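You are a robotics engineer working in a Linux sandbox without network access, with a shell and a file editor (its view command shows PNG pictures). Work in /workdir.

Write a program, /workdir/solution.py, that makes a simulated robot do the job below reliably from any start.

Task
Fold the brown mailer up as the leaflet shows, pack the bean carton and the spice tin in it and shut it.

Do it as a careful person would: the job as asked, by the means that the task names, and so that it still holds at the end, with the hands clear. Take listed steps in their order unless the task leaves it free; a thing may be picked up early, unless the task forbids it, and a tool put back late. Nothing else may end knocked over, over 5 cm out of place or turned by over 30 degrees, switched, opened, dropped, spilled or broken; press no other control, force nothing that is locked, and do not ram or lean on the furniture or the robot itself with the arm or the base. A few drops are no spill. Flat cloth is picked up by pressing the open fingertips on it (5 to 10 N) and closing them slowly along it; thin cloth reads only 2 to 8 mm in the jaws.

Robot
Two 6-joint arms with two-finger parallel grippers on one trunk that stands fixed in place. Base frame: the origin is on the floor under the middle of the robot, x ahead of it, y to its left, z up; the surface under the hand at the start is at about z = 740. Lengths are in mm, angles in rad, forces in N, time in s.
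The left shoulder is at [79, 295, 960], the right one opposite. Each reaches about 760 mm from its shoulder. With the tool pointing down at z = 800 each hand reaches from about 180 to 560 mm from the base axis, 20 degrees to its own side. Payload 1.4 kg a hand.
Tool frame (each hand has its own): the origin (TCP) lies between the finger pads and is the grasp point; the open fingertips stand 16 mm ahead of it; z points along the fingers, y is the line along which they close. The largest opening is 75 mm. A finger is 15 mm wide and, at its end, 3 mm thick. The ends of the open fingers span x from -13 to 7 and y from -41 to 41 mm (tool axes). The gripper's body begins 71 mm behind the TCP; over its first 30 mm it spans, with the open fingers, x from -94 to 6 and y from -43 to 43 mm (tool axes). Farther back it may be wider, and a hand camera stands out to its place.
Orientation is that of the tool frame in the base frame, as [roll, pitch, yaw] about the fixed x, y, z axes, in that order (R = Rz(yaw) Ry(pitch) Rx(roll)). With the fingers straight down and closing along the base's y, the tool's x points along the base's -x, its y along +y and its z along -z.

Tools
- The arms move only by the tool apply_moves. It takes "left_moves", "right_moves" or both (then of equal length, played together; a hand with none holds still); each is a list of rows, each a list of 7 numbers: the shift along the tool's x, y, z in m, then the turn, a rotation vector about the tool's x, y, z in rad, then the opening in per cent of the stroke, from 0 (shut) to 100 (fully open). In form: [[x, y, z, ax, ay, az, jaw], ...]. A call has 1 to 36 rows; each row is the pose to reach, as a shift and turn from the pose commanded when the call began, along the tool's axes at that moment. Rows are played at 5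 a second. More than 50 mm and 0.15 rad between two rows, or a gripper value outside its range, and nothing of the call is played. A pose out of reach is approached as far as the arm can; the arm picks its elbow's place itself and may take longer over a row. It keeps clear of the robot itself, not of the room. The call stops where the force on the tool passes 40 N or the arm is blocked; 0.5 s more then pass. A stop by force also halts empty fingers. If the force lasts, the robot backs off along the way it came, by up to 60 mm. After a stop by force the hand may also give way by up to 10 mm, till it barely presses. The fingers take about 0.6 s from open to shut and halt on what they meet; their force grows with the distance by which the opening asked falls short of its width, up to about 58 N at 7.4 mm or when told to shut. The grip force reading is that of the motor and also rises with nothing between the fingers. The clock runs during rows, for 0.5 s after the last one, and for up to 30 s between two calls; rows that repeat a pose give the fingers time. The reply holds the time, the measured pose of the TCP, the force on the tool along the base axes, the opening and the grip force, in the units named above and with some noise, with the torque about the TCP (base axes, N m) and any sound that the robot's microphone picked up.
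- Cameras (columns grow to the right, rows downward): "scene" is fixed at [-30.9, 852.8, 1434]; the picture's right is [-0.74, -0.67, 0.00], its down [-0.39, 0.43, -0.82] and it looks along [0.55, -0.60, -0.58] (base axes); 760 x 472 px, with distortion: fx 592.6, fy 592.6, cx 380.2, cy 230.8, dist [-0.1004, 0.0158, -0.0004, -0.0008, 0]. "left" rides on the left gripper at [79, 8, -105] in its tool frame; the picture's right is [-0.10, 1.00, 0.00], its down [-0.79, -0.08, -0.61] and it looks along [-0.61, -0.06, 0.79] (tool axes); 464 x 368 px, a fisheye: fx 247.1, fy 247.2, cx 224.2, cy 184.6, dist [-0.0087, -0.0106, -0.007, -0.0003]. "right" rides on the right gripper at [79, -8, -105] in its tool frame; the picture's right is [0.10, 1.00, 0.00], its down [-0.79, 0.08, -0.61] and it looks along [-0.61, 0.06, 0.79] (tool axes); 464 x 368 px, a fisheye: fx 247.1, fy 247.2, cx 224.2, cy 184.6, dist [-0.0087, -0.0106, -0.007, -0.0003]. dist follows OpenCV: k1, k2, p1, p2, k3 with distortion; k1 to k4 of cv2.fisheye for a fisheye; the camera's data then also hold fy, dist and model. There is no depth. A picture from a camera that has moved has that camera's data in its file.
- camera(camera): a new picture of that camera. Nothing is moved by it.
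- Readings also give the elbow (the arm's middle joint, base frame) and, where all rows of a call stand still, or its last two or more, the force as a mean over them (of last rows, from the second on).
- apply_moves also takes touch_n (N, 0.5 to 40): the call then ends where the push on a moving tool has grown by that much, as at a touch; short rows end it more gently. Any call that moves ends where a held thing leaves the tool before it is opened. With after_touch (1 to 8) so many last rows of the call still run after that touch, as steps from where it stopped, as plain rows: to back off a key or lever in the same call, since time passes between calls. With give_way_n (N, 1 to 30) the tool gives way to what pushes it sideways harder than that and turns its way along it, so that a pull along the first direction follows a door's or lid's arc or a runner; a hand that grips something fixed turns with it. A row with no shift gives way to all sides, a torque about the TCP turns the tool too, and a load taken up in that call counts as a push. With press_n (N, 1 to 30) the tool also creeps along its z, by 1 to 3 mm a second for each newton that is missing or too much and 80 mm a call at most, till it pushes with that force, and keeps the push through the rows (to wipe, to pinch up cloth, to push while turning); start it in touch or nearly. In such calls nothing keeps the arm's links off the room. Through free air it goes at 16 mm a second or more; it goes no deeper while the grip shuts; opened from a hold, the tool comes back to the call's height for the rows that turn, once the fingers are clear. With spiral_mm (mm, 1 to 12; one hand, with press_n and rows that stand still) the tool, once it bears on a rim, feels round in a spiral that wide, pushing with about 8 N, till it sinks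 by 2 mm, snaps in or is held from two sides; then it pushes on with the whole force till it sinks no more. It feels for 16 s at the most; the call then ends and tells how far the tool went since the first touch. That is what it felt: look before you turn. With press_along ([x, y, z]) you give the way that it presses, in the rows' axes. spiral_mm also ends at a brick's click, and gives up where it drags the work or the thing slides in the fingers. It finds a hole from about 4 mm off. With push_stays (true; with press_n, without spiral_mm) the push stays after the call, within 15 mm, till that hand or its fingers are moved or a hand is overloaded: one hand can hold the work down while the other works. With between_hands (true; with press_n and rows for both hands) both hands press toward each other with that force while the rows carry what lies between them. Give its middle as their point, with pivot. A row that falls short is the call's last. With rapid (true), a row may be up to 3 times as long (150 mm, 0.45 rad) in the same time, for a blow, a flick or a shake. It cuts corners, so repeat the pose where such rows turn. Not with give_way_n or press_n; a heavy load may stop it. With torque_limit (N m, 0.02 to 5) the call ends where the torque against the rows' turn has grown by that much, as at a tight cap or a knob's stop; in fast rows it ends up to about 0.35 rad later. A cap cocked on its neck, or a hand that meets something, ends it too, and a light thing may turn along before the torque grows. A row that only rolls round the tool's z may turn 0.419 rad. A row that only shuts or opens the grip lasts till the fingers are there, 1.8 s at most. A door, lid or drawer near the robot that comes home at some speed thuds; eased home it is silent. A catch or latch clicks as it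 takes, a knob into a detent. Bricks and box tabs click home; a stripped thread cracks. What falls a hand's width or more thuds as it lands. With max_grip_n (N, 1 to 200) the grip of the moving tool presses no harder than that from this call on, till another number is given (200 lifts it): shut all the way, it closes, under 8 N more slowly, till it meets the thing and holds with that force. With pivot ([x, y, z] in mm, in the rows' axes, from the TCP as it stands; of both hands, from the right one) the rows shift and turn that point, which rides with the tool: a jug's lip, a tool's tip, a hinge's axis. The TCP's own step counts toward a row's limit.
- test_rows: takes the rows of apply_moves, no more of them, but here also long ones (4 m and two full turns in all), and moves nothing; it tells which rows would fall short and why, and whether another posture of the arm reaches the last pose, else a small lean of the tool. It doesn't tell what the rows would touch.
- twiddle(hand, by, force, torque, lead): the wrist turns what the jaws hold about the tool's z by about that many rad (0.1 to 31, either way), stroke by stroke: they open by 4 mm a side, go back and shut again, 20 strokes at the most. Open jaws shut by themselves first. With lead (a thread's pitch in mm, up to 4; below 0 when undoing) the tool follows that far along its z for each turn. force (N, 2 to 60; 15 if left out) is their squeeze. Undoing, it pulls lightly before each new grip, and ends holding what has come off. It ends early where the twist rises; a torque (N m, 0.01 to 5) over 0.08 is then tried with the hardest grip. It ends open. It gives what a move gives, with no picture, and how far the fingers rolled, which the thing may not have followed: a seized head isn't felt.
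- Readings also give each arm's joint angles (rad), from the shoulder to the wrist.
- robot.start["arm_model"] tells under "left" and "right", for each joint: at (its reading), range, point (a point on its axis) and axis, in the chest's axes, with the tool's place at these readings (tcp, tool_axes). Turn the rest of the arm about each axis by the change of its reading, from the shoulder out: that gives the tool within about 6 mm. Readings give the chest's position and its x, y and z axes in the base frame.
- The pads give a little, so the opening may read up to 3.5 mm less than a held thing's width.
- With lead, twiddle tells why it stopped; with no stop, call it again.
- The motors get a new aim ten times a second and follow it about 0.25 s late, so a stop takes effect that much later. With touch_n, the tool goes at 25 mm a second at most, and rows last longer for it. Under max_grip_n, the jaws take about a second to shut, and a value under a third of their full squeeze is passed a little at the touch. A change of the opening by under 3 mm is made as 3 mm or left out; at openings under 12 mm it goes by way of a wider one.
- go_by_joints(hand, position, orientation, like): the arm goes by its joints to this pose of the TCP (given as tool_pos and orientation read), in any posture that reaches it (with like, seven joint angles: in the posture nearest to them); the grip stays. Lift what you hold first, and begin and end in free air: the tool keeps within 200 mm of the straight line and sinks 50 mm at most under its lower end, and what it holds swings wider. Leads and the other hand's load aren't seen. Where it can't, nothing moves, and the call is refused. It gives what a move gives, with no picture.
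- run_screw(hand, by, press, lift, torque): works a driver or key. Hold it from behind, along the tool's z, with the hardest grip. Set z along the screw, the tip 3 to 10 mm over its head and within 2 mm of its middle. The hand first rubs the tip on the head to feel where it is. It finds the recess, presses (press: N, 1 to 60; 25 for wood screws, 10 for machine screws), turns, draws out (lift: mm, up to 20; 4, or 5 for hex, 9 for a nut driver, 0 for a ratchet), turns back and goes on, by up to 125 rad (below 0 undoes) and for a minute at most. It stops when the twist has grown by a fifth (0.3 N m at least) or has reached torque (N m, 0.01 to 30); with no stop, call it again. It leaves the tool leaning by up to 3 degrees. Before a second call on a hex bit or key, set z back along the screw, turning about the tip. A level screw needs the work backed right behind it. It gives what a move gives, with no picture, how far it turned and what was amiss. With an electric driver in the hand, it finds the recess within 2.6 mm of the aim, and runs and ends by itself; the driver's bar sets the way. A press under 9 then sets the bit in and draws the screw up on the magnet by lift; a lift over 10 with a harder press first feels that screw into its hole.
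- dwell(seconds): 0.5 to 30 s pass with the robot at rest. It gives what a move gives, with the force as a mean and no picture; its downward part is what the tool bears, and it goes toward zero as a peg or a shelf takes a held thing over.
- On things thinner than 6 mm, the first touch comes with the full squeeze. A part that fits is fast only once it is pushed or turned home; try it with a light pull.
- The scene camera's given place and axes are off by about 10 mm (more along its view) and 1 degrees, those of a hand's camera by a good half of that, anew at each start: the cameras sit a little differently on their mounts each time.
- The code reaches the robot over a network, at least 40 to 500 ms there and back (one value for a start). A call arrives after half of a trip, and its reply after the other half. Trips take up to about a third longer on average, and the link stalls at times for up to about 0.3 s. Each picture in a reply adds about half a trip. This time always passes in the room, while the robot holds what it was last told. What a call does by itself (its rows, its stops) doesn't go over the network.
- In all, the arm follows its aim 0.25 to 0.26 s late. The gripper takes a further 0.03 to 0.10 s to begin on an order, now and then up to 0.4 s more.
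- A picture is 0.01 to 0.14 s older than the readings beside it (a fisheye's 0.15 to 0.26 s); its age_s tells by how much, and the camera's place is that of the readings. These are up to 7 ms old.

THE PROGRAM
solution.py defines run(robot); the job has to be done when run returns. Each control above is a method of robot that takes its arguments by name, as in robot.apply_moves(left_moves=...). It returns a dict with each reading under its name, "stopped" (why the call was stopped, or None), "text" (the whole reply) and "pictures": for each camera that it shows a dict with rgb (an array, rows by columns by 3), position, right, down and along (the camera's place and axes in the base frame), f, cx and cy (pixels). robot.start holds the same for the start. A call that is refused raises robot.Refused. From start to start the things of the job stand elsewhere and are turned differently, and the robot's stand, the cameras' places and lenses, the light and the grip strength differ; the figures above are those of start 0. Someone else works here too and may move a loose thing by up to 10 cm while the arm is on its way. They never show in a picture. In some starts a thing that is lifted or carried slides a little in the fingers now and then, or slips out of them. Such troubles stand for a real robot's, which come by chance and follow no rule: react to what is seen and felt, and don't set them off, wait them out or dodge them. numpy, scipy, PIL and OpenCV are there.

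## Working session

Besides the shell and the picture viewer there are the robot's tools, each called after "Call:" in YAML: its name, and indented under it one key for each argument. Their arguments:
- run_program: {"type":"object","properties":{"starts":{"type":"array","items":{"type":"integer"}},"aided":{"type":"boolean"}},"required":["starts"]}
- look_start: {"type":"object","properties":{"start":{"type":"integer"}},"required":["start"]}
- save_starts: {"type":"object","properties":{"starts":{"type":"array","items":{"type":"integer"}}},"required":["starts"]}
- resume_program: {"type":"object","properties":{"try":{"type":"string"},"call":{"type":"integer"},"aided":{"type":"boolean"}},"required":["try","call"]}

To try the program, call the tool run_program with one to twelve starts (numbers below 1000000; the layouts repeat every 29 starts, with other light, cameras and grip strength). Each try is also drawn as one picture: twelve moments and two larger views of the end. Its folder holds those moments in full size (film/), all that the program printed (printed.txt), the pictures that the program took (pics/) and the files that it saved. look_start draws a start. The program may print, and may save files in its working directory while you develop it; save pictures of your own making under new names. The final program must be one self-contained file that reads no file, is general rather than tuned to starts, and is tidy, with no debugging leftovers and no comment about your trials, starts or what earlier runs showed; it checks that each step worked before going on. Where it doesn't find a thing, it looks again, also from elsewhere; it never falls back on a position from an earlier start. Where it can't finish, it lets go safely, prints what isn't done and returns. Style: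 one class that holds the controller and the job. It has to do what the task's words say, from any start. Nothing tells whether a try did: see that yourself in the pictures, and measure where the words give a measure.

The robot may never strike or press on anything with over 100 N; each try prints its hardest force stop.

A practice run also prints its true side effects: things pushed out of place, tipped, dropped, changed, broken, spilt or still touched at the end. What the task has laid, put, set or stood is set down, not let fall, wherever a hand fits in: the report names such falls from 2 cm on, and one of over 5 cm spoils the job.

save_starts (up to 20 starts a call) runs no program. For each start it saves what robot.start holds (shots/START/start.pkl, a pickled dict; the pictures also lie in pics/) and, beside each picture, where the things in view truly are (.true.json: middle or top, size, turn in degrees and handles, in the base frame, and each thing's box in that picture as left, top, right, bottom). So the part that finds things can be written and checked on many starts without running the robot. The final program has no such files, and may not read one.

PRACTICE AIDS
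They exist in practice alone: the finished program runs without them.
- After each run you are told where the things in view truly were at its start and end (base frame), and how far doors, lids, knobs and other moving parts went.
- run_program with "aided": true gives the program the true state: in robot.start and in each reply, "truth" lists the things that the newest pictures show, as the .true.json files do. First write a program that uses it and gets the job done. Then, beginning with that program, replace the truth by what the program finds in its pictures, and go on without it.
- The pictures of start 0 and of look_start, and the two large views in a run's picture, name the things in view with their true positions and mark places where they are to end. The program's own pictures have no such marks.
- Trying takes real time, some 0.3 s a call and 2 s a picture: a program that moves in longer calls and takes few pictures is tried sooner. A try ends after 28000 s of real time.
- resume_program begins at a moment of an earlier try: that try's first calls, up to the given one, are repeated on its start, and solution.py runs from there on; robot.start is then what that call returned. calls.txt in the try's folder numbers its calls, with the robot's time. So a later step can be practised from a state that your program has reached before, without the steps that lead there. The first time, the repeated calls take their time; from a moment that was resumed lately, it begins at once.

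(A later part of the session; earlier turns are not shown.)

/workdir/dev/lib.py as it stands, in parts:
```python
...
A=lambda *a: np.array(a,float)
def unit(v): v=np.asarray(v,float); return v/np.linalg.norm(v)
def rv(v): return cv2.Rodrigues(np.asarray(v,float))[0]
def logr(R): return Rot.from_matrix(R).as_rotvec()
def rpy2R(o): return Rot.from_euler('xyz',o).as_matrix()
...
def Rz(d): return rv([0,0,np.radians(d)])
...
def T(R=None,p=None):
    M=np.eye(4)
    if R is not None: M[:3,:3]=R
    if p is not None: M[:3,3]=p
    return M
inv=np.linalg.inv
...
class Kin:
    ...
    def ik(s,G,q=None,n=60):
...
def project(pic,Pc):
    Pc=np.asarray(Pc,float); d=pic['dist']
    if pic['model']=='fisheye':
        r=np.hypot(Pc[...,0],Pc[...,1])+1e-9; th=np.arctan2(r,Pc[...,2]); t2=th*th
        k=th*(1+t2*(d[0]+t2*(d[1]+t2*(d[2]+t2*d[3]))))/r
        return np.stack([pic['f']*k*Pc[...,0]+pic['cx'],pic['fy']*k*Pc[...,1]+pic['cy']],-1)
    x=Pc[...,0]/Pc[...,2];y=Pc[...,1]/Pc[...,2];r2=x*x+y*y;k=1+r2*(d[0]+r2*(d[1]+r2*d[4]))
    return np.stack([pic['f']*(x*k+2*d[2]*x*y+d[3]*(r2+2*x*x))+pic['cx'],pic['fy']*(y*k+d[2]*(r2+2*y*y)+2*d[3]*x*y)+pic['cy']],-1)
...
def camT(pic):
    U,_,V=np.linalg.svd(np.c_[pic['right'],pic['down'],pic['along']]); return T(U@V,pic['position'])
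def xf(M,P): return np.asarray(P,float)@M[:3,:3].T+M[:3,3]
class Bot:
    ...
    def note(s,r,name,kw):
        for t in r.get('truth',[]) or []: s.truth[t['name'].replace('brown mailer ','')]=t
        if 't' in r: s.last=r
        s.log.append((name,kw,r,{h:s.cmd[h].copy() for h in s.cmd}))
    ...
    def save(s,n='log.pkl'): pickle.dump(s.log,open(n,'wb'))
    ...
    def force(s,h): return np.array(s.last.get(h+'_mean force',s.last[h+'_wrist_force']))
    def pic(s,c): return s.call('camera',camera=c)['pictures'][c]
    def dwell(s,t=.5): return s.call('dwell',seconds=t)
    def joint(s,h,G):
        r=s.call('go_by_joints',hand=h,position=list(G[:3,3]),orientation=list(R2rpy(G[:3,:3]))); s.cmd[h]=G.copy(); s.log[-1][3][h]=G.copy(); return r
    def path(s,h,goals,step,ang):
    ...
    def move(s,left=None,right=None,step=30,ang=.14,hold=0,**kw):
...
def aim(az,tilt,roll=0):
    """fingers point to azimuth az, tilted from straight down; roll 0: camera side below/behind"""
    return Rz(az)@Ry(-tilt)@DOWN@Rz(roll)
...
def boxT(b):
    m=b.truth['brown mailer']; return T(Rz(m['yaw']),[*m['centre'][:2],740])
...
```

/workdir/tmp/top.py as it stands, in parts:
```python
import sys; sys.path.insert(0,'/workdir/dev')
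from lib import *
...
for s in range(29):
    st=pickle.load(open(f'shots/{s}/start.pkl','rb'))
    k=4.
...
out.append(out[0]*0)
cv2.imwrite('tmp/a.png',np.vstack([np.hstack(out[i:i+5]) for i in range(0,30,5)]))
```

View /workdir/tmp/m.png

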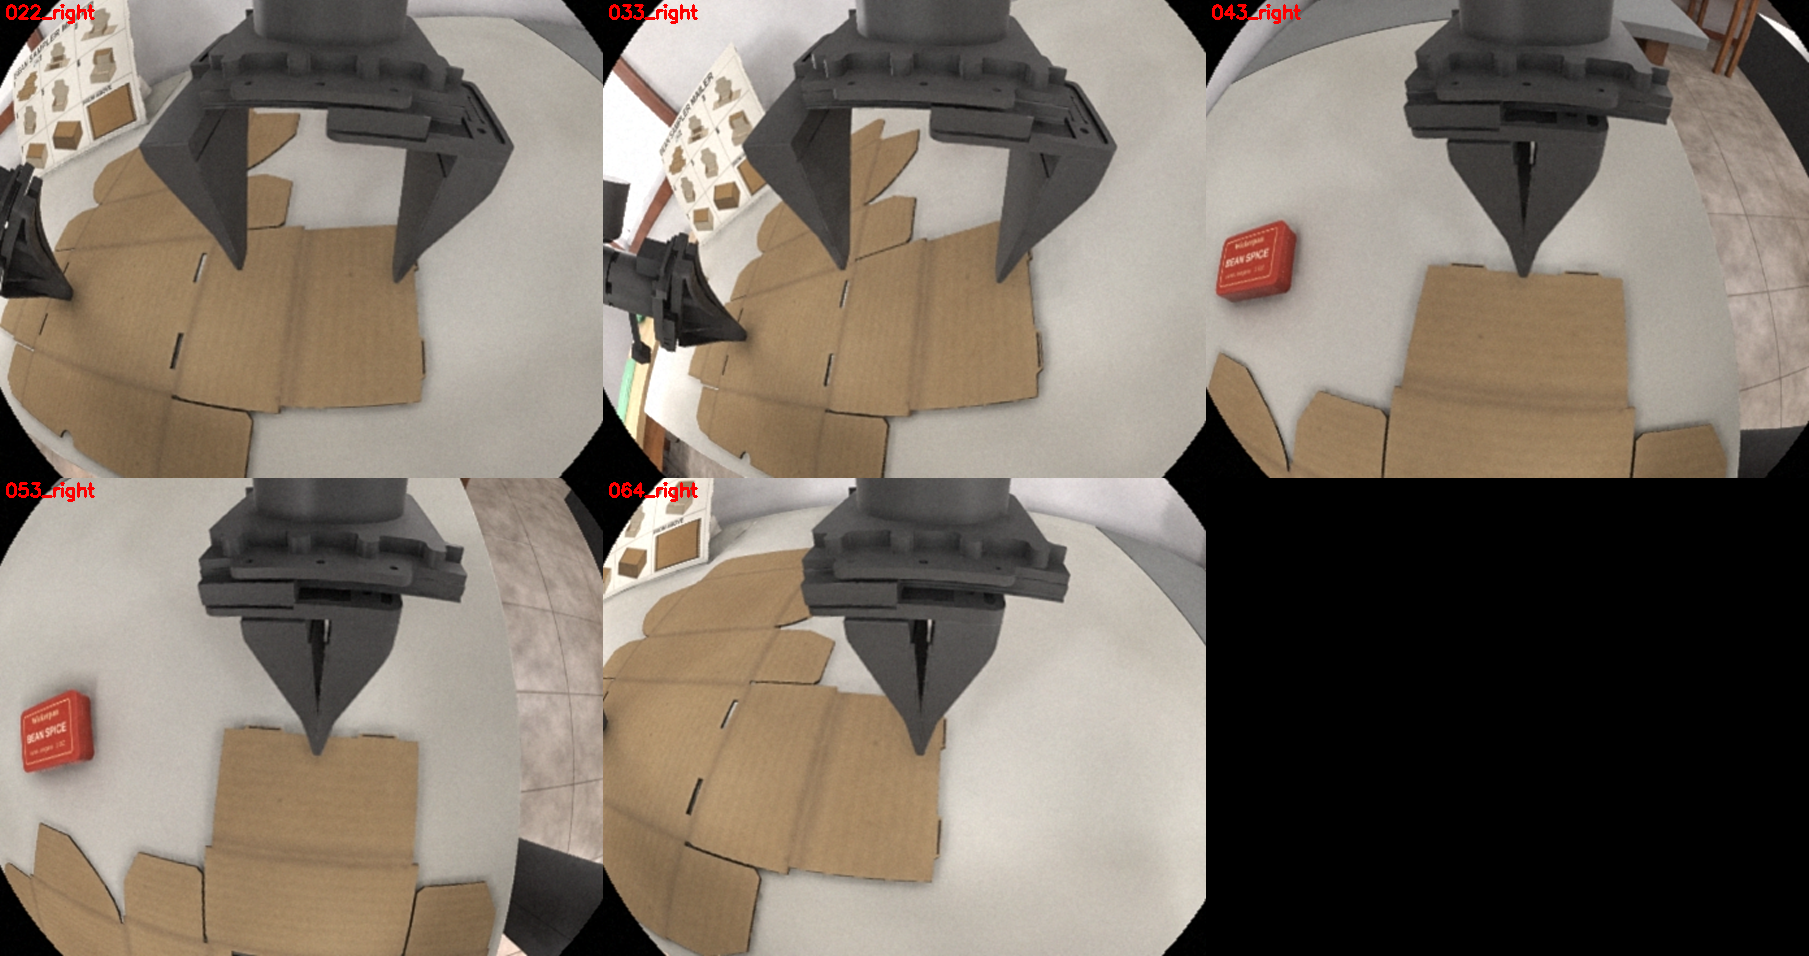

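```bash
cd /workdir; cat > dev/vis.py <<'E'
from lib import *
from scipy.ndimage import map_coordinates
def brown(pic):
    im=cv2.GaussianBlur(pic['rgb'].astype('f4'),(0,0),.7)+4
    return np.log(im[...,0]/im[...,2]),im.mean(-1)
HALF=[(9,-129),(100,-129),(140,-127),(155,-112),(155,-64.5),None,(158,-61.6),(171,-61.6),None,(172,-58.5),(243,-58.5),(243,-44),None,(243,-18),(243,18),None,(243,44),(243,58.5),(172,58.5),None,(171,61.6),(158,61.6),None,(155,64.5),(155,112),(140,127),(105,128),None,(143,205),(128,245),(95,248),None,(90,252),(87,295),None,(72,310.7),(0,310.7)]
def samples(half,ds=4):
    P=[];N=[]
    for a,b in zip(half,half[1:]):
        if a is None or b is None: continue
        a,b=A(*a),A(*b);l=np.linalg.norm(b-a);n=max(1,int(l/ds));d=(b-a)/l
        for i in range(n): P.append(a+(b-a)*(i+.5)/n);N.append([d[1],-d[0]])
    P,N=np.array(P),np.array(N)
    P=np.r_[P,P*[-1,1]];N=np.r_[N,N*[-1,1]]
    return np.c_[P,0*P[:,0]+2.],np.c_[N,0*P[:,0]]
def fit_flat(pic,C,half=None,wins=(24,12,6,3,3),show=None):
    """C: box->camera"""
    P,N=samples(half or HALF); S,V=brown(pic); H,Wd=S.shape
    for w in wins:
        uv=project(pic,xf(C,P)); n=project(pic,xf(C,P+N*.5))-uv
        tg=project(pic,xf(C,P+np.cross(N,[0,0,.5])))-uv; tg/=np.linalg.norm(tg,axis=1)[:,None]
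        m=np.c_[tg[:,1],-tg[:,0]]; m*=np.sign((m*n).sum(1))[:,None]
        t=np.arange(-w-3,w+3.1,.5); Q=uv[:,None]+m[:,None]*t[None,:,None]
        s=map_coordinates(S,[Q[...,1],Q[...,0]],order=1,cval=np.nan);v=map_coordinates(V,[Q[...,1],Q[...,0]],order=1,cval=np.nan)
        g=s[:,:-12]+s[:,2:-10]+s[:,4:-8]-s[:,8:-4]-s[:,10:-2]-s[:,12:]; g/=3
        g[~(v[:,12:]>v[:,:-12]*.9)]=0; g=np.nan_to_num(g)
        k=np.argmax(g*(1-.3*np.abs(t[6:-6])/w),1); i=np.arange(len(P)); kk=np.clip(k,1,g.shape[1]-2)
        a,b_,c=g[i,kk-1],g[i,kk],g[i,kk+1]; off=t[6:-6][kk]+.5*np.clip(.5*(a-c)/np.minimum(a-2*b_+c,-1e-6),-1,1)
        ok=(b_>.15)&(k==kk); tgt=uv+m*off[:,None]
        for it in range(4):
            f=lambda x:((project(pic,xf(T(rv(x[3:]),x[:3])@C,P[ok]))-tgt[ok])*m[ok]).sum(1)
            r=f(np.zeros(6)); Jm=np.stack([(f(np.eye(6)[j]*1e-4)-r)/1e-4 for j in range(6)],1)
            wt=1/(1+(r/max(.7,w/4))**2)
            x=-np.linalg.solve(Jm.T@(Jm*wt[:,None])+np.diag([1e-2]*3+[3e2]*3),Jm.T@(wt*r)); C=T(rv(x[3:]),x[:3])@C
    return C,int((np.abs(r)<1).sum()),float(np.median(np.abs(r)))
def rect(pic,C,s=3,x0=-260,x1=260,y0=-145,y1=325,z=2.):
    X,Y=np.meshgrid(np.arange(x0,x1,1/s),np.arange(y1,y0,-1/s)); Pc=xf(C,np.stack([X,Y,0*X+z],-1))
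    uv=project(pic,Pc).astype('f4'); return cv2.remap(pic['rgb'][...,::-1].copy(),uv[...,0],uv[...,1],cv2.INTER_CUBIC)
E
cat > tmp/o.py <<'E'
import sys; sys.path.insert(0,'/workdir/dev')
from vis import *
import json
ims=[]
for s in range(29):
    st=pickle.load(open(f'shots/{s}/start.pkl','rb'))
    for c in ['left','right','scene']:
        m=[t for t in json.load(open(f'shots/{s}/pics/000_{c}.true.json'))['things'] if t['name']=='brown mailer']
        if not m: continue
        M=T(Rz(m[0]['yaw']),[*m[0]['centre'][:2],740]); pic=st['pictures'][c]
        try: C,n,e=fit_flat(pic,inv(camT(pic))@M)
        except Exception as ex: continue
        if n>190:
            D=inv(camT(pic))@M@inv(C)
            print(s,c,n,round(e,2),(M@inv(C))[:3,3]-pic['position'],np.degrees(camT(pic)[:3,:3]@logr(D[:3,:3])))
            i=rect(pic,C).astype('f4')+4; S=np.log(i[...,2]/i[...,0]); 
            ims.append((S,i.mean(-1)))
S=np.array([a for a,b in ims]); S=np.concatenate([S,S[:,:,::-1]])
S=np.percentile(S,70,axis=0)
im=cv2.cvtColor(np.clip(S*350,0,255).astype('u1'),cv2.COLOR_GRAY2BGR)
for x in range(0,260,20): cv2.line(im,((x+260)*3,0),((x+260)*3,2000),(0,128,0),1); cv2.putText(im,str(x),((x+260)*3,12),0,.4,(0,0,255))
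for y in range(-140,325,20): cv2.line(im,(780,(325-y)*3),(2000,(325-y)*3),(0,128,0),1); cv2.putText(im,str(y),(1500,(325-y)*3),0,.4,(0,0,255))
for p in HALF:
    if p: cv2.circle(im,(int((p[0]+260)*3),int((325-p[1])*3)),2,(0,0,255),-1)
cv2.imwrite('tmp/a.png',im[:,740:]); np.save('tmp/S.npy',S)
E
python3 tmp/o.py
```

```text
0 left 212 0.37 [13.13 -0.19 -0.04] [0.8  2.05 3.03]
0 scene 212 0.42 [  8.9  -10.77 -13.73] [ 0.06  0.95 -1.15]
1 left 193 0.4 [-1.15  4.96 -1.27] [-0.12 -1.8   1.31]
1 right 217 0.45 [22.29  1.13  7.49] [-1.99  5.1  -2.16]
2 left 243 0.45 [ -7.01  -0.99 -20.02] [-1.64 -4.34  2.18]
2 right 226 0.46 [-0.    8.06 14.03] [-0.95  0.73 -3.66]
2 scene 250 0.43 [ -9.71  -0.69 -17.03] [ 0.48 -0.98  0.49]
3 scene 243 0.42 [10.01 -3.32 -4.14] [ 0.07  1.37 -0.03]
4 right 195 0.45 [ 2.92 -8.5  -1.3 ] [-0.5   0.03  4.14]
5 right 242 0.44 [-0.19  8.22 -3.35] [-1.52 -2.32  0.65]
6 left 211 0.46 [ 0.46 -5.95 -6.87] [-0.46  0.92  5.77]
6 right 218 0.48 [10.35  2.75 11.42] [-3.    2.87  0.68]
7 left 246 0.37 [ 1.7  13.76  0.  ] [ 0.35  1.46 -2.32]
7 right 235 0.27 [-2.99 -5.02 15.46] [ 1.44 -1.22 -2.41]
7 scene 242 0.45 [-40.82  56.98   4.63] [-2.85 -1.7   0.05]
8 left 202 0.45 [-0.47 -0.78  1.68] [1.84 0.05 0.62]
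9 left 209 0.46 [ 7.44 14.47 -4.1 ] [-3.51  1.79 -0.88]
9 right 248 0.43 [ 4.01 -8.23  9.37] [-0.04  0.93  3.06]
9 scene 269 0.35 [-12.41 -15.24   3.11] [ 1.19 -0.28 -0.3 ]
10 left 237 0.43 [-7.25  1.83  2.38] [-0.54  1.17 -1.08]
10 right 214 0.45 [-9.76 -0.89  0.68] [ 2.5  -3.22 -3.2 ]
10 scene 198 0.38 [7.17 5.75 6.02] [-0.79 -0.35 -0.23]
11 left 251 0.44 [ -1.57   0.87 -15.09] [ 1.24 -0.82 -2.74]
11 right 224 0.46 [5.46 6.42 4.36] [ 0.04  0.12 -0.1 ]
12 left 211 0.31 [-12.68   7.29   5.03] [ 0.03 -1.07 -2.84]
12 right 216 0.4 [-9.23  6.76 22.66] [-0.05  0.82 -1.18]
12 scene 206 0.43 [ 7.76  1.45 16.41] [-0.45 -0.1  -0.62]
13 left 217 0.49 [3.85 1.18 1.7 ] [ 0.8   0.05 -0.64]
13 right 193 0.19 [-7.12 -2.11  8.04] [ 1.18 -1.39  1.62]
14 right 227 0.48 [-3.18  3.9   2.45] [ 1.48 -0.7  -0.61]
14 scene 216 0.36 [ -9.43  -4.05 -15.11] [ 0.29 -0.04  0.57]
15 left 243 0.42 [ -9.1  -13.36   8.13] [-0.3  -1.32  3.5 ]
15 right 224 0.49 [-2.22  8.93 -2.91] [ 2.57 -1.14 -2.49]
15 scene 233 0.42 [11.03 24.5  19.54] [ 0.07  0.79 -0.8 ]
16 left 203 0.3 [ 9.87 -1.12 -7.91] [-1.37 -0.37  1.43]
16 right 240 0.35 [  0.33   1.7  -10.5 ] [0.25 0.2  0.38]
17 scene 273 0.44 [23.94 23.31 25.67] [-2.26  1.19 -0.69]
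18 left 223 0.32 [13.47 -5.44  6.41] [-2.29  1.75  0.28]
18 right 232 0.47 [ -6.45   3.57 -14.05] [-0.79 -2.37  1.86]
18 scene 229 0.42 [-1.63 -8.65 10.75] [-1.02  0.18  0.72]
19 left 227 0.46 [ 1.39  4.02 -5.6 ] [ 4.08 -0.68 -2.53]
19 right 229 0.35 [-4.3  -0.89 10.35] [-0.45 -0.83 -0.66]
20 right 232 0.38 [-4.5   7.87  8.26] [ 3.92 -0.36 -5.06]
20 scene 249 0.37 [  8.97  -0.65 -17.32] [ 0.67 -0.53  0.05]
21 right 209 0.48 [ 0.54 11.71  4.84] [ 1.51  2.13 -4.35]
21 scene 230 0.47 [-9.26 -7.16  8.79] [ 0.26  0.52 -0.15]
22 scene 240 0.48 [-6.81 23.04  6.41] [-1.3   0.81 -0.42]
23 scene 261 0.39 [  0.71  -6.89 -23.09] [-0.73 -0.4   0.41]
24 left 216 0.47 [4.93 5.78 0.05] [ 0.71  2.84 -0.74]
24 right 199 0.27 [-13.17   0.94  -4.7 ] [-0.87 -3.45 -4.23]
24 scene 227 0.34 [14.97 23.   58.61] [ 1.03  0.61 -1.27]
25 left 207 0.43 [-6.37  4.57  5.72] [-0.03 -1.13 -1.93]
25 right 197 0.33 [-6.61 -6.64  8.58] [ 1.06 -2.38  1.32]
26 left 231 0.49 [-10.1   -8.07   2.29] [ 0.08 -2.53  2.87]
26 right 254 0.4 [-8.35 -3.23 -0.01] [ 2.21 -0.34 -2.53]
26 scene 275 0.36 [-15.65  -6.41   8.66] [ 0.57  0.48 -0.58]
27 left 247 0.46 [ -5.57 -22.57  -8.35] [-1.24 -3.67  3.47]
27 right 209 0.35 [ 4.26  4.71 -6.04] [2.84 0.77 2.88]
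27 scene 246 0.43 [-1.19  5.69 30.67] [0.45 0.48 0.32]
28 right 199 0.37 [ 3.22  4.6  -6.62] [ 1.2  -0.83 -2.27]
28 scene 252 0.41 [ -7.4  -11.27  19.87] [ 0.53 -0.52  0.8 ]
```

View /workdir/tmp/a.png

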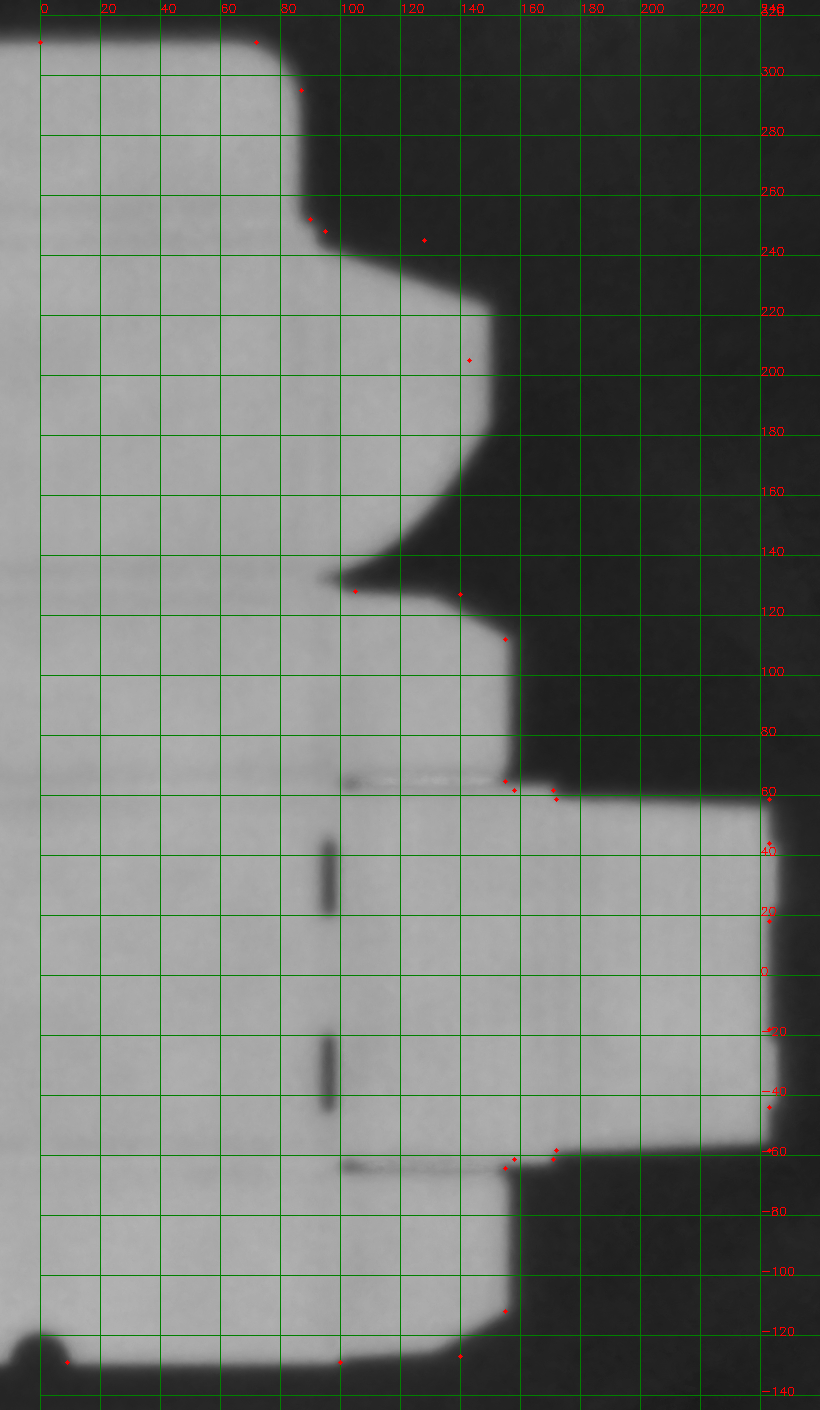

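```bash
cd /workdir; python3 - <<'E'
import re
s=open('dev/vis.py').read()
s=re.sub(r'HALF=\[.*\]\n','HALF=[(10,-129),(100,-129),None,(101,-128),(131,-125),(155.5,-112),(155.5,-67),None,(159,-62),(170,-62),None,(174,-58.5),(242,-55.7),(242,-46),None,(245,-41),(245,-24),None,(242,-18),(242,18),None,(245,24),(245,41),None,(242,46),(242,55.7),(174,58.5),None,(170,62),(159,62),None,(155.5,67),(155.5,112),(131,125),(112,127),None,(110,140.5),(122,150),(133,162),(143,175),(149,185),(149,222),(96,241.5),None,(86,254),(86,292),(81,304),(69,310.5),(0,310.5)]\n',s)
open('dev/vis.py','w').write(s)
E
cat > solution.py <<'E'
import sys; sys.path.insert(0,'/workdir/dev')
from lib import *
def run(robot):
    b=Bot(robot); M=boxT(b); rng=np.random.default_rng(1)
    for h,sg in (('left',1),('right',-1)):
        home=b.cmd[h].copy(); n=0
        while n<36:
            p=A(rng.uniform(280,480),sg*rng.uniform(-60,200),rng.uniform(800,930))
            R=rv(np.r_[rng.normal(0,.35,2),0])@aim(rng.uniform(-120,120),0)
            G=T(R,p); q,e=b.kin[h].ik(G)
            cam=xf(G,[79,0,-105]); d=R@A(-.61,0,.79); d=unit(d+.45*R@A(.79,0,.61))
            if e>1 or cam[2]<860 or cam[0]<230 or R[2,2]>-.7 or d@unit(xf(M,[0,40,0])-cam)<.8: continue
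            try: b.joint(h,G)
            except robot.Refused: continue
            b.move(**{h:(None,[100,50,0][n%3])},hold=3); b.pic(h); n+=1
        b.joint(h,home)
    b.save()
E
```

```text
(no output)
```

Call:
run_program:
  starts: [12,10]
  aided: true

```text
start 12: the program ran to its end; ended at 307 s after 218 calls; force stops 0; side effects: none; picture: runs/011_start12/film.png
truly, at the start (base frame, mm): brown mailer middle [376.0, -12.0, 741.0], turned -94.0 degrees; bean carton middle [499.0, 350.0, 751.0], turned -21.0 degrees; brown mailer inside top [380.0, -13.0, 743.0], turned -94.0 degrees; spice tin middle [559.0, -252.0, 749.0], turned -167.0 degrees; brown mailer right inner wall middle [361.0, -223.0, 741.0], turned to 0.0 degrees (shut 90.0, open 0.0); brown mailer right wall top middle [364.0, -187.0, 741.0], turned to 0.0 degrees (shut 90.0, open 0.0); brown mailer right outer wall middle [367.0, -149.0, 741.0], turned to 0.0 degrees (shut 90.0, open 0.0); brown mailer right front ear middle [273.0, -133.0, 741.0], turned to -0.0 degrees (shut 90.0, open 0.0); brown mailer left inner wall middle [391.0, 199.0, 741.0], turned to 0.0 degrees (shut 90.0, open 0.0); brown mailer right back ear middle [461.0, -146.0, 741.0], turned to 0.0 degrees (shut 90.0, open 0.0); brown mailer left wall top middle [388.0, 162.0, 741.0], turned to 0.0 degrees (shut 90.0, open 0.0); brown mailer left front ear middle [291.0, 122.0, 741.0], turned to -0.0 degrees (shut 90.0, open 0.0)
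truly, at the end (base frame, mm): brown mailer middle [376.0, -12.0, 741.0], turned -94.0 degrees; bean carton middle [499.0, 350.0, 751.0], turned -21.0 degrees; brown mailer inside top [380.0, -13.0, 743.0], turned -94.0 degrees; spice tin middle [559.0, -252.0, 749.0], turned -167.0 degrees; brown mailer right inner wall middle [361.0, -223.0, 741.0], turned to 0.0 degrees (shut 90.0, open 0.0); brown mailer right wall top middle [364.0, -187.0, 741.0], turned to 0.0 degrees (shut 90.0, open 0.0); brown mailer right outer wall middle [367.0, -149.0, 741.0], turned to 0.0 degrees (shut 90.0, open 0.0); brown mailer right front ear middle [273.0, -133.0, 741.0], turned to -0.0 degrees (shut 90.0, open 0.0); brown mailer left inner wall middle [391.0, 199.0, 741.0], turned to 0.0 degrees (shut 90.0, open 0.0); brown mailer right back ear middle [461.0, -146.0, 741.0], turned to 0.0 degrees (shut 90.0, open 0.0); brown mailer left wall top middle [388.0, 162.0, 741.0], turned to 0.0 degrees (shut 90.0, open 0.0); brown mailer left front ear middle [291.0, 122.0, 741.0], turned to -0.0 degrees (shut 90.0, open 0.0)
truly, parts that move: brown mailer right inner wall turns from 90 (shut) to 0 (open) degrees: 0 at the start, 0 to 0 on the way, 0 at the end; brown mailer right wall top turns from 90 (shut) to 0 (open) degrees: 0 at the start, 0 to 0 on the way, 0 at the end; brown mailer right outer wall turns from 90 (shut) to 0 (open) degrees: 0 at the start, 0 to 0 on the way, 0 at the end; brown mailer right front ear turns from 90 (shut) to 0 (open) degrees: -0 at the start, -0 to -0 on the way, -0 at the end; brown mailer left inner wall turns from 90 (shut) to 0 (open) degrees: 0 at the start, 0 to 0 on the way, 0 at the end; brown mailer right back ear turns from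 90 (shut) to 0 (open) degrees: 0 at the start, 0 to 0 on the way, 0 at the end; brown mailer left wall top turns from 90 (shut) to 0 (open) degrees: 0 at the start, 0 to 0 on the way, 0 at the end; brown mailer left front ear turns from 90 (shut) to 0 (open) degrees: -0 at the start, -0 to -0 on the way, -0 at the end

start 10: the program ran to its end; ended at 233 s after 227 calls; force stops 0; side effects: none; picture: runs/011_start10/film.png
truly, at the start (base frame, mm): brown mailer middle [448.0, -29.0, 741.0], turned -91.0 degrees; bean carton middle [463.0, 359.0, 751.0], turned 25.0 degrees; brown mailer inside top [452.0, -29.0, 743.0], turned -91.0 degrees; spice tin middle [606.0, -336.0, 749.0], turned -38.0 degrees; brown mailer left front ear middle [356.0, 99.0, 741.0], turned to -0.0 degrees (shut 90.0, open 0.0); brown mailer left outer wall middle [450.0, 108.0, 741.0], turned to 0.0 degrees (shut 90.0, open 0.0); brown mailer front wall middle [353.0, -28.0, 741.0], turned to 0.0 degrees (shut 90.0, open 0.0); brown mailer left wall top middle [451.0, 146.0, 741.0], turned to 0.0 degrees (shut 90.0, open 0.0); brown mailer left inner wall middle [451.0, 182.0, 741.0], turned to 0.0 degrees (shut 90.0, open 0.0); brown mailer left back ear middle [544.0, 97.0, 741.0], turned to 0.0 degrees (shut 90.0, open 0.0); brown mailer right front ear middle [353.0, -156.0, 741.0], turned to -0.0 degrees (shut 90.0, open 0.0); brown mailer back wall middle [544.0, -30.0, 741.0], turned to -0.0 degrees (shut 90.0, open 0.0); brown mailer right outer wall middle [447.0, -167.0, 741.0], turned to 0.0 degrees (shut 90.0, open 0.0); brown mailer right inner wall middle [446.0, -241.0, 741.0], turned to 0.0 degrees (shut 90.0, open 0.0); brown mailer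 left lid wing middle [640.0, 86.0, 741.0], turned to 0.0 degrees (shut 90.0, open 0.0); brown mailer right wall top middle [446.0, -204.0, 741.0], turned to 0.0 degrees (shut 90.0, open 0.0)
truly, at the end (base frame, mm): brown mailer middle [448.0, -29.0, 741.0], turned -91.0 degrees; bean carton middle [463.0, 359.0, 751.0], turned 25.0 degrees; brown mailer inside top [452.0, -29.0, 743.0], turned -91.0 degrees; spice tin middle [606.0, -336.0, 749.0], turned -38.0 degrees; brown mailer left front ear middle [356.0, 99.0, 741.0], turned to -0.0 degrees (shut 90.0, open 0.0); brown mailer left outer wall middle [450.0, 108.0, 741.0], turned to 0.0 degrees (shut 90.0, open 0.0); brown mailer front wall middle [353.0, -28.0, 741.0], turned to 0.0 degrees (shut 90.0, open 0.0); brown mailer left wall top middle [451.0, 146.0, 741.0], turned to 0.0 degrees (shut 90.0, open 0.0); brown mailer left inner wall middle [451.0, 182.0, 741.0], turned to 0.0 degrees (shut 90.0, open 0.0); brown mailer left back ear middle [544.0, 97.0, 741.0], turned to 0.0 degrees (shut 90.0, open 0.0); brown mailer right front ear middle [353.0, -156.0, 741.0], turned to -0.0 degrees (shut 90.0, open 0.0); brown mailer back wall middle [544.0, -30.0, 741.0], turned to -0.0 degrees (shut 90.0, open 0.0); brown mailer right outer wall middle [447.0, -167.0, 741.0], turned to 0.0 degrees (shut 90.0, open 0.0); brown mailer right inner wall middle [446.0, -241.0, 741.0], turned to 0.0 degrees (shut 90.0, open 0.0); brown mailer left lid wing middle [640.0, 86.0, 741.0], turned to 0.0 degrees (shut 90.0, open 0.0); brown mailer right wall top middle [446.0, -204.0, 741.0], turned to 0.0 degrees (shut 90.0, open 0.0)
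truly, parts that move: brown mailer left front ear turns from 90 (shut) to 0 (open) degrees: -0 at the start, -0 to -0 on the way, -0 at the end; brown mailer left outer wall turns from 90 (shut) to 0 (open) degrees: 0 at the start, 0 to 0 on the way, 0 at the end; brown mailer front wall turns from 90 (shut) to 0 (open) degrees: 0 at the start, 0 to 0 on the way, 0 at the end; brown mailer left wall top turns from 90 (shut) to 0 (open) degrees: 0 at the start, 0 to 0 on the way, 0 at the end; brown mailer left inner wall turns from 90 (shut) to 0 (open) degrees: 0 at the start, 0 to 0 on the way, 0 at the end; brown mailer left back ear turns from 90 (shut) to 0 (open) degrees: 0 at the start, 0 to 0 on the way, 0 at the end; brown mailer right front ear turns from 90 (shut) to 0 (open) degrees: -0 at the start, -0 to -0 on the way, -0 at the end; brown mailer back wall turns from 90 (shut) to 0 (open) degrees: -0 at the start, -0 to -0 on the way, -0 at the end
```

```bash
cd /workdir; cat > tmp/cal1.py <<'E'
import sys; sys.path.insert(0,'/workdir/dev')
from vis import *
D={}
for run in ['011_start12','011_start10']:
    L=pickle.load(open(f'runs/{run}/log.pkl','rb'))
    m=[t for t in L[0][2]['truth'] if t['name']=='brown mailer'][0]; M=T(Rz(m['yaw']),[*m['centre'][:2],740])
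    for n,kw,r,c in L:
        if 't' in r: last=r
        if n=='camera':
            h=kw['camera']; pic=r['pictures'][h]
            C,k,e=fit_flat(pic,inv(camT(pic))@M,wins=(36,24,12,6,3,3))
            Tt=T(rpy2R(last[h+'_orientation']),last[h+'_tool_pos'])
            D.setdefault((run,h),[]).append(dict(C=C,k=k,e=e,q=np.array(last[h+'_joint angles'])[J],Tt=Tt,cam=camT(pic),M=M,am=L[0][2]['arm_model'][h],F=last[h+'_wrist_force']))
pickle.dump(D,open('tmp/cal.pkl','wb'))
E
python3 tmp/cal1.py
cat > tmp/cal2.py <<'E'
import sys; sys.path.insert(0,'/workdir/dev')
from vis import *
from scipy.optimize import least_squares
D=pickle.load(open('tmp/cal.pkl','rb'))
X=lambda x:T(rv(np.radians(x[3:6])),x[:3])
for key,d in D.items():
    d=[x for x in d if x['k']>150]; K=Kin(d[0]['am'])
    print(key,len(d),np.median([x['e'] for x in d]))
    mounts=[inv(x['Tt'])@x['cam'] for x in d]; print(' mount',np.mean([m[:3,3] for m in mounts],0),np.std([m[:3,3] for m in mounts],0))
    print(' fk err',np.mean([K.fk(x['q'])[:3,3]-x['Tt'][:3,3] for x in d],0),np.std([K.fk(x['q'])[:3,3]-x['Tt'][:3,3] for x in d],0))
    mt=mounts[0]
    def res(p,mode):
        out=[]
        for x in d:
            F,Jm=K.fk(x['q'],True); dq=np.radians(p[12:18])*(mode>0)
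            if mode>1:
                _,pt,ax=K.fk(x['q'],links=True); com=xf(F,[-44,0,-110])
                g=np.array([a@np.cross(com-q,[0,0,-1.]) for a,q in zip(ax,pt)])
                dq=dq+np.radians(p[18:24])*g/300+np.radians(p[24:30])*np.tanh(g/10)*(mode>2)
            G=K.fk(x['q']+dq)@inv(F)@x['Tt']
            est=G@X(p[:6])@inv(x['Tt'])@x['cam']
            true=x['M']@X(p[6:12]*[1,1,0,0,0,1])@inv(x['C'])
            a,b_=est@inv(mt),true@inv(mt)
            out.append(np.r_[a[:3,3]-b_[:3,3],np.degrees(logr(a[:3,:3]@b_[:3,:3].T))*3])
        return np.r_[np.ravel(out),p[6:12]*3,p*.02]
    for mode in (0,1,2,3):
        r=least_squares(res,np.zeros(30),args=(mode,),loss='soft_l1'); e=r.fun[:6*len(d)].reshape(-1,6)
        print(' ',mode,'rms',e.std(0)/[1,1,1,3,3,3],'mount',r.x[:6],'dq',r.x[12:18],r.x[18:24] if mode>1 else '',r.x[24:] if mode>2 else '')
E
python3 tmp/cal2.py
```

```text
('011_start12', 'left') 36 0.22810773480883273
 mount [  79.23    7.79 -105.3 ] [0.22 0.23 0.16]
 fk err [-0.07  0.03 -0.03] [0.24 0.28 0.21]
  0 rms [1.76 1.92 1.81 0.62 0.53 0.33] mount [ 3.38  5.22  3.87 -0.58 -0.43  3.63] dq [0. 0. 0. 0. 0. 0.]  
  1 rms [1.41 1.91 1.81 0.3  0.27 0.31] mount [-1.83 21.86  0.29  0.27 -0.18 25.33] dq [ 0.5   0.38  0.23 -0.47  1.28 21.83]  
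  2 rms [1.26 1.56 1.75 0.25 0.29 0.32] mount [ 1.37 13.68  1.76  0.32 -0.16 14.51] dq [ 0.56 -0.83  0.54 -0.4   1.39 11.24] [-0.    0.68 -0.36  4.19 -1.88  1.03] 
  3 rms [1.26 1.54 1.74 0.25 0.29 0.32] mount [ 2.12 10.36  1.81  0.32 -0.19 10.38] dq [ 0.56 -0.41  0.29 -0.39  1.4   7.13] [ 0.    0.67 -0.42  4.33 -6.18  0.42] [ 0.   -0.41  0.29 -0.01  0.34 13.53]
('011_start12', 'right') 34 0.2139982796938583
 mount [  77.71   -7.9  -102.62] [0.53 0.3  0.27]
 fk err [-0.1  -0.08 -0.15] [0.25 0.32 0.26]
  0 rms [1.36 2.5  1.58 0.51 0.76 0.4 ] mount [  7.38   3.56 -13.96   0.71   0.54   0.41] dq [0. 0. 0. 0. 0. 0.]  
  1 rms [1.26 2.5  1.67 0.25 0.29 0.31] mount [  6.92   7.98 -16.66  -0.36   0.66   4.9 ] dq [ 0.45  0.6  -0.28 -0.11  1.55 -4.24]  
  2 rms [1.19 2.43 1.64 0.25 0.25 0.32] mount [  5.76  13.56 -15.38  -0.36   0.64  11.34] dq [  0.48   0.21  -0.78   0.     1.54 -10.61] [ 0.    0.19  0.45  2.27 -0.72  1.34] 
  3 rms [1.21 2.4  1.63 0.25 0.25 0.31] mount [  5.31  14.91 -15.4   -0.36   0.62  12.95] dq [  0.49   0.11  -0.41   0.01   1.54 -12.22] [-0.    0.18  0.52  1.4   0.96  0.39] [-0.    0.11 -0.41  0.1  -0.11 12.59]
('011_start10', 'left') 36 0.190690063390601
 mount [  79.03    7.83 -105.38] [0.28 0.34 0.21]
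 fk err [ 0.   -0.   -0.08] [0.26 0.27 0.33]
  0 rms [1.66 1.86 2.28 0.55 0.56 0.36] mount [6.64 2.03 1.42 0.82 0.94 1.37] dq [0. 0. 0. 0. 0. 0.]  
  1 rms [1.12 1.5  1.48 0.23 0.23 0.19] mount [ 1.71 21.39 -0.92 -0.05  0.49 24.37] dq [-0.5   0.46 -0.01  0.02 -1.27 22.5 ]  
  2 rms [0.78 1.43 1.42 0.24 0.19 0.18] mount [ 3.47 16.57  0.63  0.01  0.49 18.48] dq [-0.48 -0.52 -0.4   0.15 -1.25 16.78] [0.   0.52 0.45 2.08 1.47 1.29] 
  3 rms [0.81 1.42 1.43 0.23 0.18 0.17] mount [ 3.34 16.67  0.6   0.01  0.48 18.65] dq [-0.48 -0.25 -0.21  0.13 -1.23 16.95] [-0.    0.51  0.49  1.54 -1.16  0.56] [ 0.   -0.25 -0.21  0.08  0.2  18.06]
('011_start10', 'right') 35 0.2035674275387916
 mount [  79.54   -8.02 -104.81] [0.43 0.68 0.25]
 fk err [ 0.06  0.03 -0.05] [0.27 0.24 0.29]
  0 rms [1.54 2.81 3.51 0.9  1.04 0.58] mount [-2.48  4.45  1.37 -1.86  0.63  2.23] dq [0. 0. 0. 0. 0. 0.]  
  1 rms [1.23 2.39 1.97 0.28 0.24 0.31] mount [ -2.41  -4.85   0.99  -0.52   0.08 -10.57] dq [-1.09 -0.39  1.25 -1.49 -2.65 11.87]  
  2 rms [1.33 2.39 1.93 0.3  0.22 0.32] mount [ -2.46  -4.54   2.14  -0.51   0.06 -10.27] dq [-1.05 -1.58  2.   -1.5  -2.68 11.52] [-0.    0.62 -0.53  1.21  1.58  1.95] 
  3 rms [1.34 2.38 1.92 0.3  0.2  0.31] mount [-2.11 -0.91  2.13 -0.51  0.03 -5.32] dq [-1.06 -0.77  0.96 -1.53 -2.68  6.58] [-0.    0.59 -0.45  0.03  2.63  1.03] [ 0.   -0.77  0.96  0.19 -0.07 36.58]
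```

```bash
cd /workdir; cat > tmp/fing.py <<'E'
import sys; sys.path.insert(0,'/workdir/dev')
from vis import *
from scipy.optimize import least_squares
X=lambda x:T(rv(np.radians(x[3:6])),x[:3])
ZI=A(14.5,11,5,0,-10,-20,-30,-40); ZO=A(14.5,11,5,0,-10,-20,-30,-40,-50,-56)
xi=A(1,-2,-8,-13,-22,-32,-43,-56); to=A(2.5,3,4,5,7.5,10,13,16,19,21); ztip=16.
def model(xi,to,ztip,g=37.5):
    zi=np.arange(14,-40,-2.); zo=np.arange(14,-56,-2.)
    P=[];Tg=[];N=[]
    for s in (1,-1):
        fi=lambda z:np.c_[np.interp(-z,-ZI,xi),0*z+s*g,z]; fo=lambda z:np.c_[0*z+6.5,s*(g+np.interp(-z,-ZO,to)),z]
        P+=[fi(zi),fo(zo),[[5,s*(g+1),ztip]]]; Tg+=[fi(zi-.5)-fi(zi),fo(zo-.5)-fo(zo),[[0,.5,0]]]; N+=[np.tile([0,-s,0],(len(zi),1)),np.tile([0,s,0],(len(zo),1)),[[0,0,1]]]
    return np.concatenate(P),np.concatenate(Tg),np.concatenate(N).astype(float)
def search(pic,V,C,mod,w):
    P,Tg,N=mod; uv=project(pic,xf(C,P)); tg=project(pic,xf(C,P+Tg))-uv; tg/=np.linalg.norm(tg,axis=1)[:,None]
    m=np.c_[tg[:,1],-tg[:,0]]; m*=np.sign((m*(project(pic,xf(C,P+N))-uv)).sum(1))[:,None]
    t=np.arange(-w-1.5,w+1.6,.5); Q=uv[:,None]+m[:,None]*t[None,:,None]
    v=map_coordinates(V,[Q[...,1],Q[...,0]],order=1,mode='nearest'); g=v[:,6:]+v[:,5:-1]+v[:,4:-2]-v[:,2:-4]-v[:,1:-5]-v[:,:-6]
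    k=np.argmax(g,1);i=np.arange(len(P));kk=np.clip(k,1,g.shape[1]-2);a,b,c=g[i,kk-1],g[i,kk],g[i,kk+1]
    off=t[3:-3][kk]+.5*np.clip(.5*(a-c)/np.minimum(a-2*b+c,-1e-6),-1,1)
    return uv+m*off[:,None],m,(k==kk)&(b>40)
pics=[]
for s in range(29):
    st=pickle.load(open(f'shots/{s}/start.pkl','rb'))
    for h in ('left','right'):
        pic=st['pictures'][h]; Tt=T(rpy2R(st[h+'_orientation']),st[h+'_tool_pos'])
        pics.append([pic,cv2.GaussianBlur(pic['rgb'].astype('f4').mean(-1),(0,0),.6),inv(camT(pic))@Tt,np.zeros(6),s,h])
for it in range(6):
    mod=model(xi,to,ztip); obs=[]
    for p in pics:
        for w in ((24,12,6,3) if it<2 else (6,3)):
            tgt,m,ok=search(p[0],p[1],p[2]@X(p[3]),mod,w)
            f=lambda x:np.r_[((project(p[0],xf(p[2]@X(x),mod[0]))-tgt)*m).sum(1)*ok,x/[6,6,6,.7,.7,.7]*(2 if it<4 else 1)]
            p[3]=least_squares(f,p[3],loss='cauchy',f_scale=max(.7,w/4)).x
        obs.append((tgt,m,ok))
    mean=np.median([p[3] for p in pics],0)
    if it<3:
        for p in pics: p[3]=p[3]-mean
    def g(y):
        mod=model(y[:8],y[8:18],y[18]); return np.concatenate([((project(p[0],xf(p[2]@X(p[3]),mod[0]))-o[0])*o[1]).sum(1)*o[2] for p,o in zip(pics,obs)])
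    r=least_squares(g,np.r_[xi,to,ztip],loss='cauchy'); xi,to,ztip=r.x[:8],r.x[8:18],r.x[18]
    print(it,mean,np.std([p[3] for p in pics],0),np.median(np.abs(r.fun[r.fun!=0])),xi,to,ztip)
for p in pics:
    if p[4] in(10,12): print(p[4],p[5],-p[3])
out=[]
for p in pics[:12]:
    im=cv2.resize(p[0]['rgb'][...,::-1],None,fx=2,fy=2,interpolation=cv2.INTER_CUBIC)
    for q in project(p[0],xf(p[2]@X(p[3]),model(xi,to,ztip)[0])): cv2.circle(im,(int(q[0]*2+1),int(q[1]*2+1)),1,(0,0,255),-1)
    out.append(im[240:620,100:850])
cv2.imwrite('tmp/a.png',np.vstack([np.hstack(out[i:i+2]) for i in range(0,6,2)]))
E
python3 tmp/fing.py
```

```text
0 [-2.07 -1.09  2.78  0.08 -4.52 -0.02] [4.89 3.51 5.96 0.43 0.53 0.55] 1.3476843644653518 [  3.05  -4.36  -9.47 -14.09 -21.11 -35.7  -40.54 -48.82] [ 2.45  3.53  4.67  5.72  7.28 10.66 15.02 19.1  23.32 25.37] 15.750570823400283
1 [-1.25 -1.18  1.94  0.03 -0.09  0.01] [5.24 3.61 7.26 1.69 0.3  2.  ] 1.60460010597676 [  8.02  -4.21  -8.92 -13.7  -21.16 -35.75 -41.29 -49.55] [ 2.68  3.77  4.85  5.87  7.37 10.92 15.23 19.41 23.5  24.14] 15.8317873587072
2 [-1.44 -1.18  1.81  0.04 -0.13 -0.  ] [5.25 3.58 7.28 1.62 0.29 1.81] 1.5864730175136104 [ -6.9   -3.89  -9.3  -13.83 -21.37 -35.82 -41.55 -49.63] [ 2.7   3.73  4.82  5.85  7.29 10.87 15.16 19.31 23.47 24.43] 15.824145422620177
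3 [-1.37 -1.03  1.57  0.02 -0.14 -0.01] [5.24 3.58 7.24 1.6  0.29 1.79] 0.16923023392549497 [ -8.71  -3.92 -11.07 -15.41 -21.65 -28.49 -36.02 -42.91] [ 2.95  3.8   4.8   5.8   7.3  10.88 15.15 19.3  23.42 24.88] 16.336916991556425
4 [-1.32 -1.27  1.59  0.01 -0.23  0.01] [5.03 3.51 7.12 2.02 0.37 2.73] 0.16358873832053408 [-12.04  -4.13 -11.33 -15.43 -22.25 -28.77 -35.42 -42.6 ] [ 2.97  3.8   4.81  5.77  7.33 10.88 15.16 19.32 23.37 24.85] 16.3099619897578
5 [-1.24 -1.19  1.49  0.06 -0.22 -0.02] [4.95 3.54 7.14 2.02 0.68 2.77] 0.15777046357382216 [-20.69  -5.09 -11.33 -15.6  -22.37 -28.86 -35.49 -42.54] [ 2.96  3.78  4.79  5.76  7.31 10.88 15.16 19.32 23.37 24.85] 16.356468445012457
10 left [ 7.88  0.94 -1.22  0.43  0.75  1.03]
10 right [-1.85  2.56  0.61 -0.55  0.48 -0.42]
12 left [ 4.46  2.14 -0.39  0.44 -0.03  0.54]
12 right [  8.46   3.36 -17.03  -0.57   0.98  -0.23]
```

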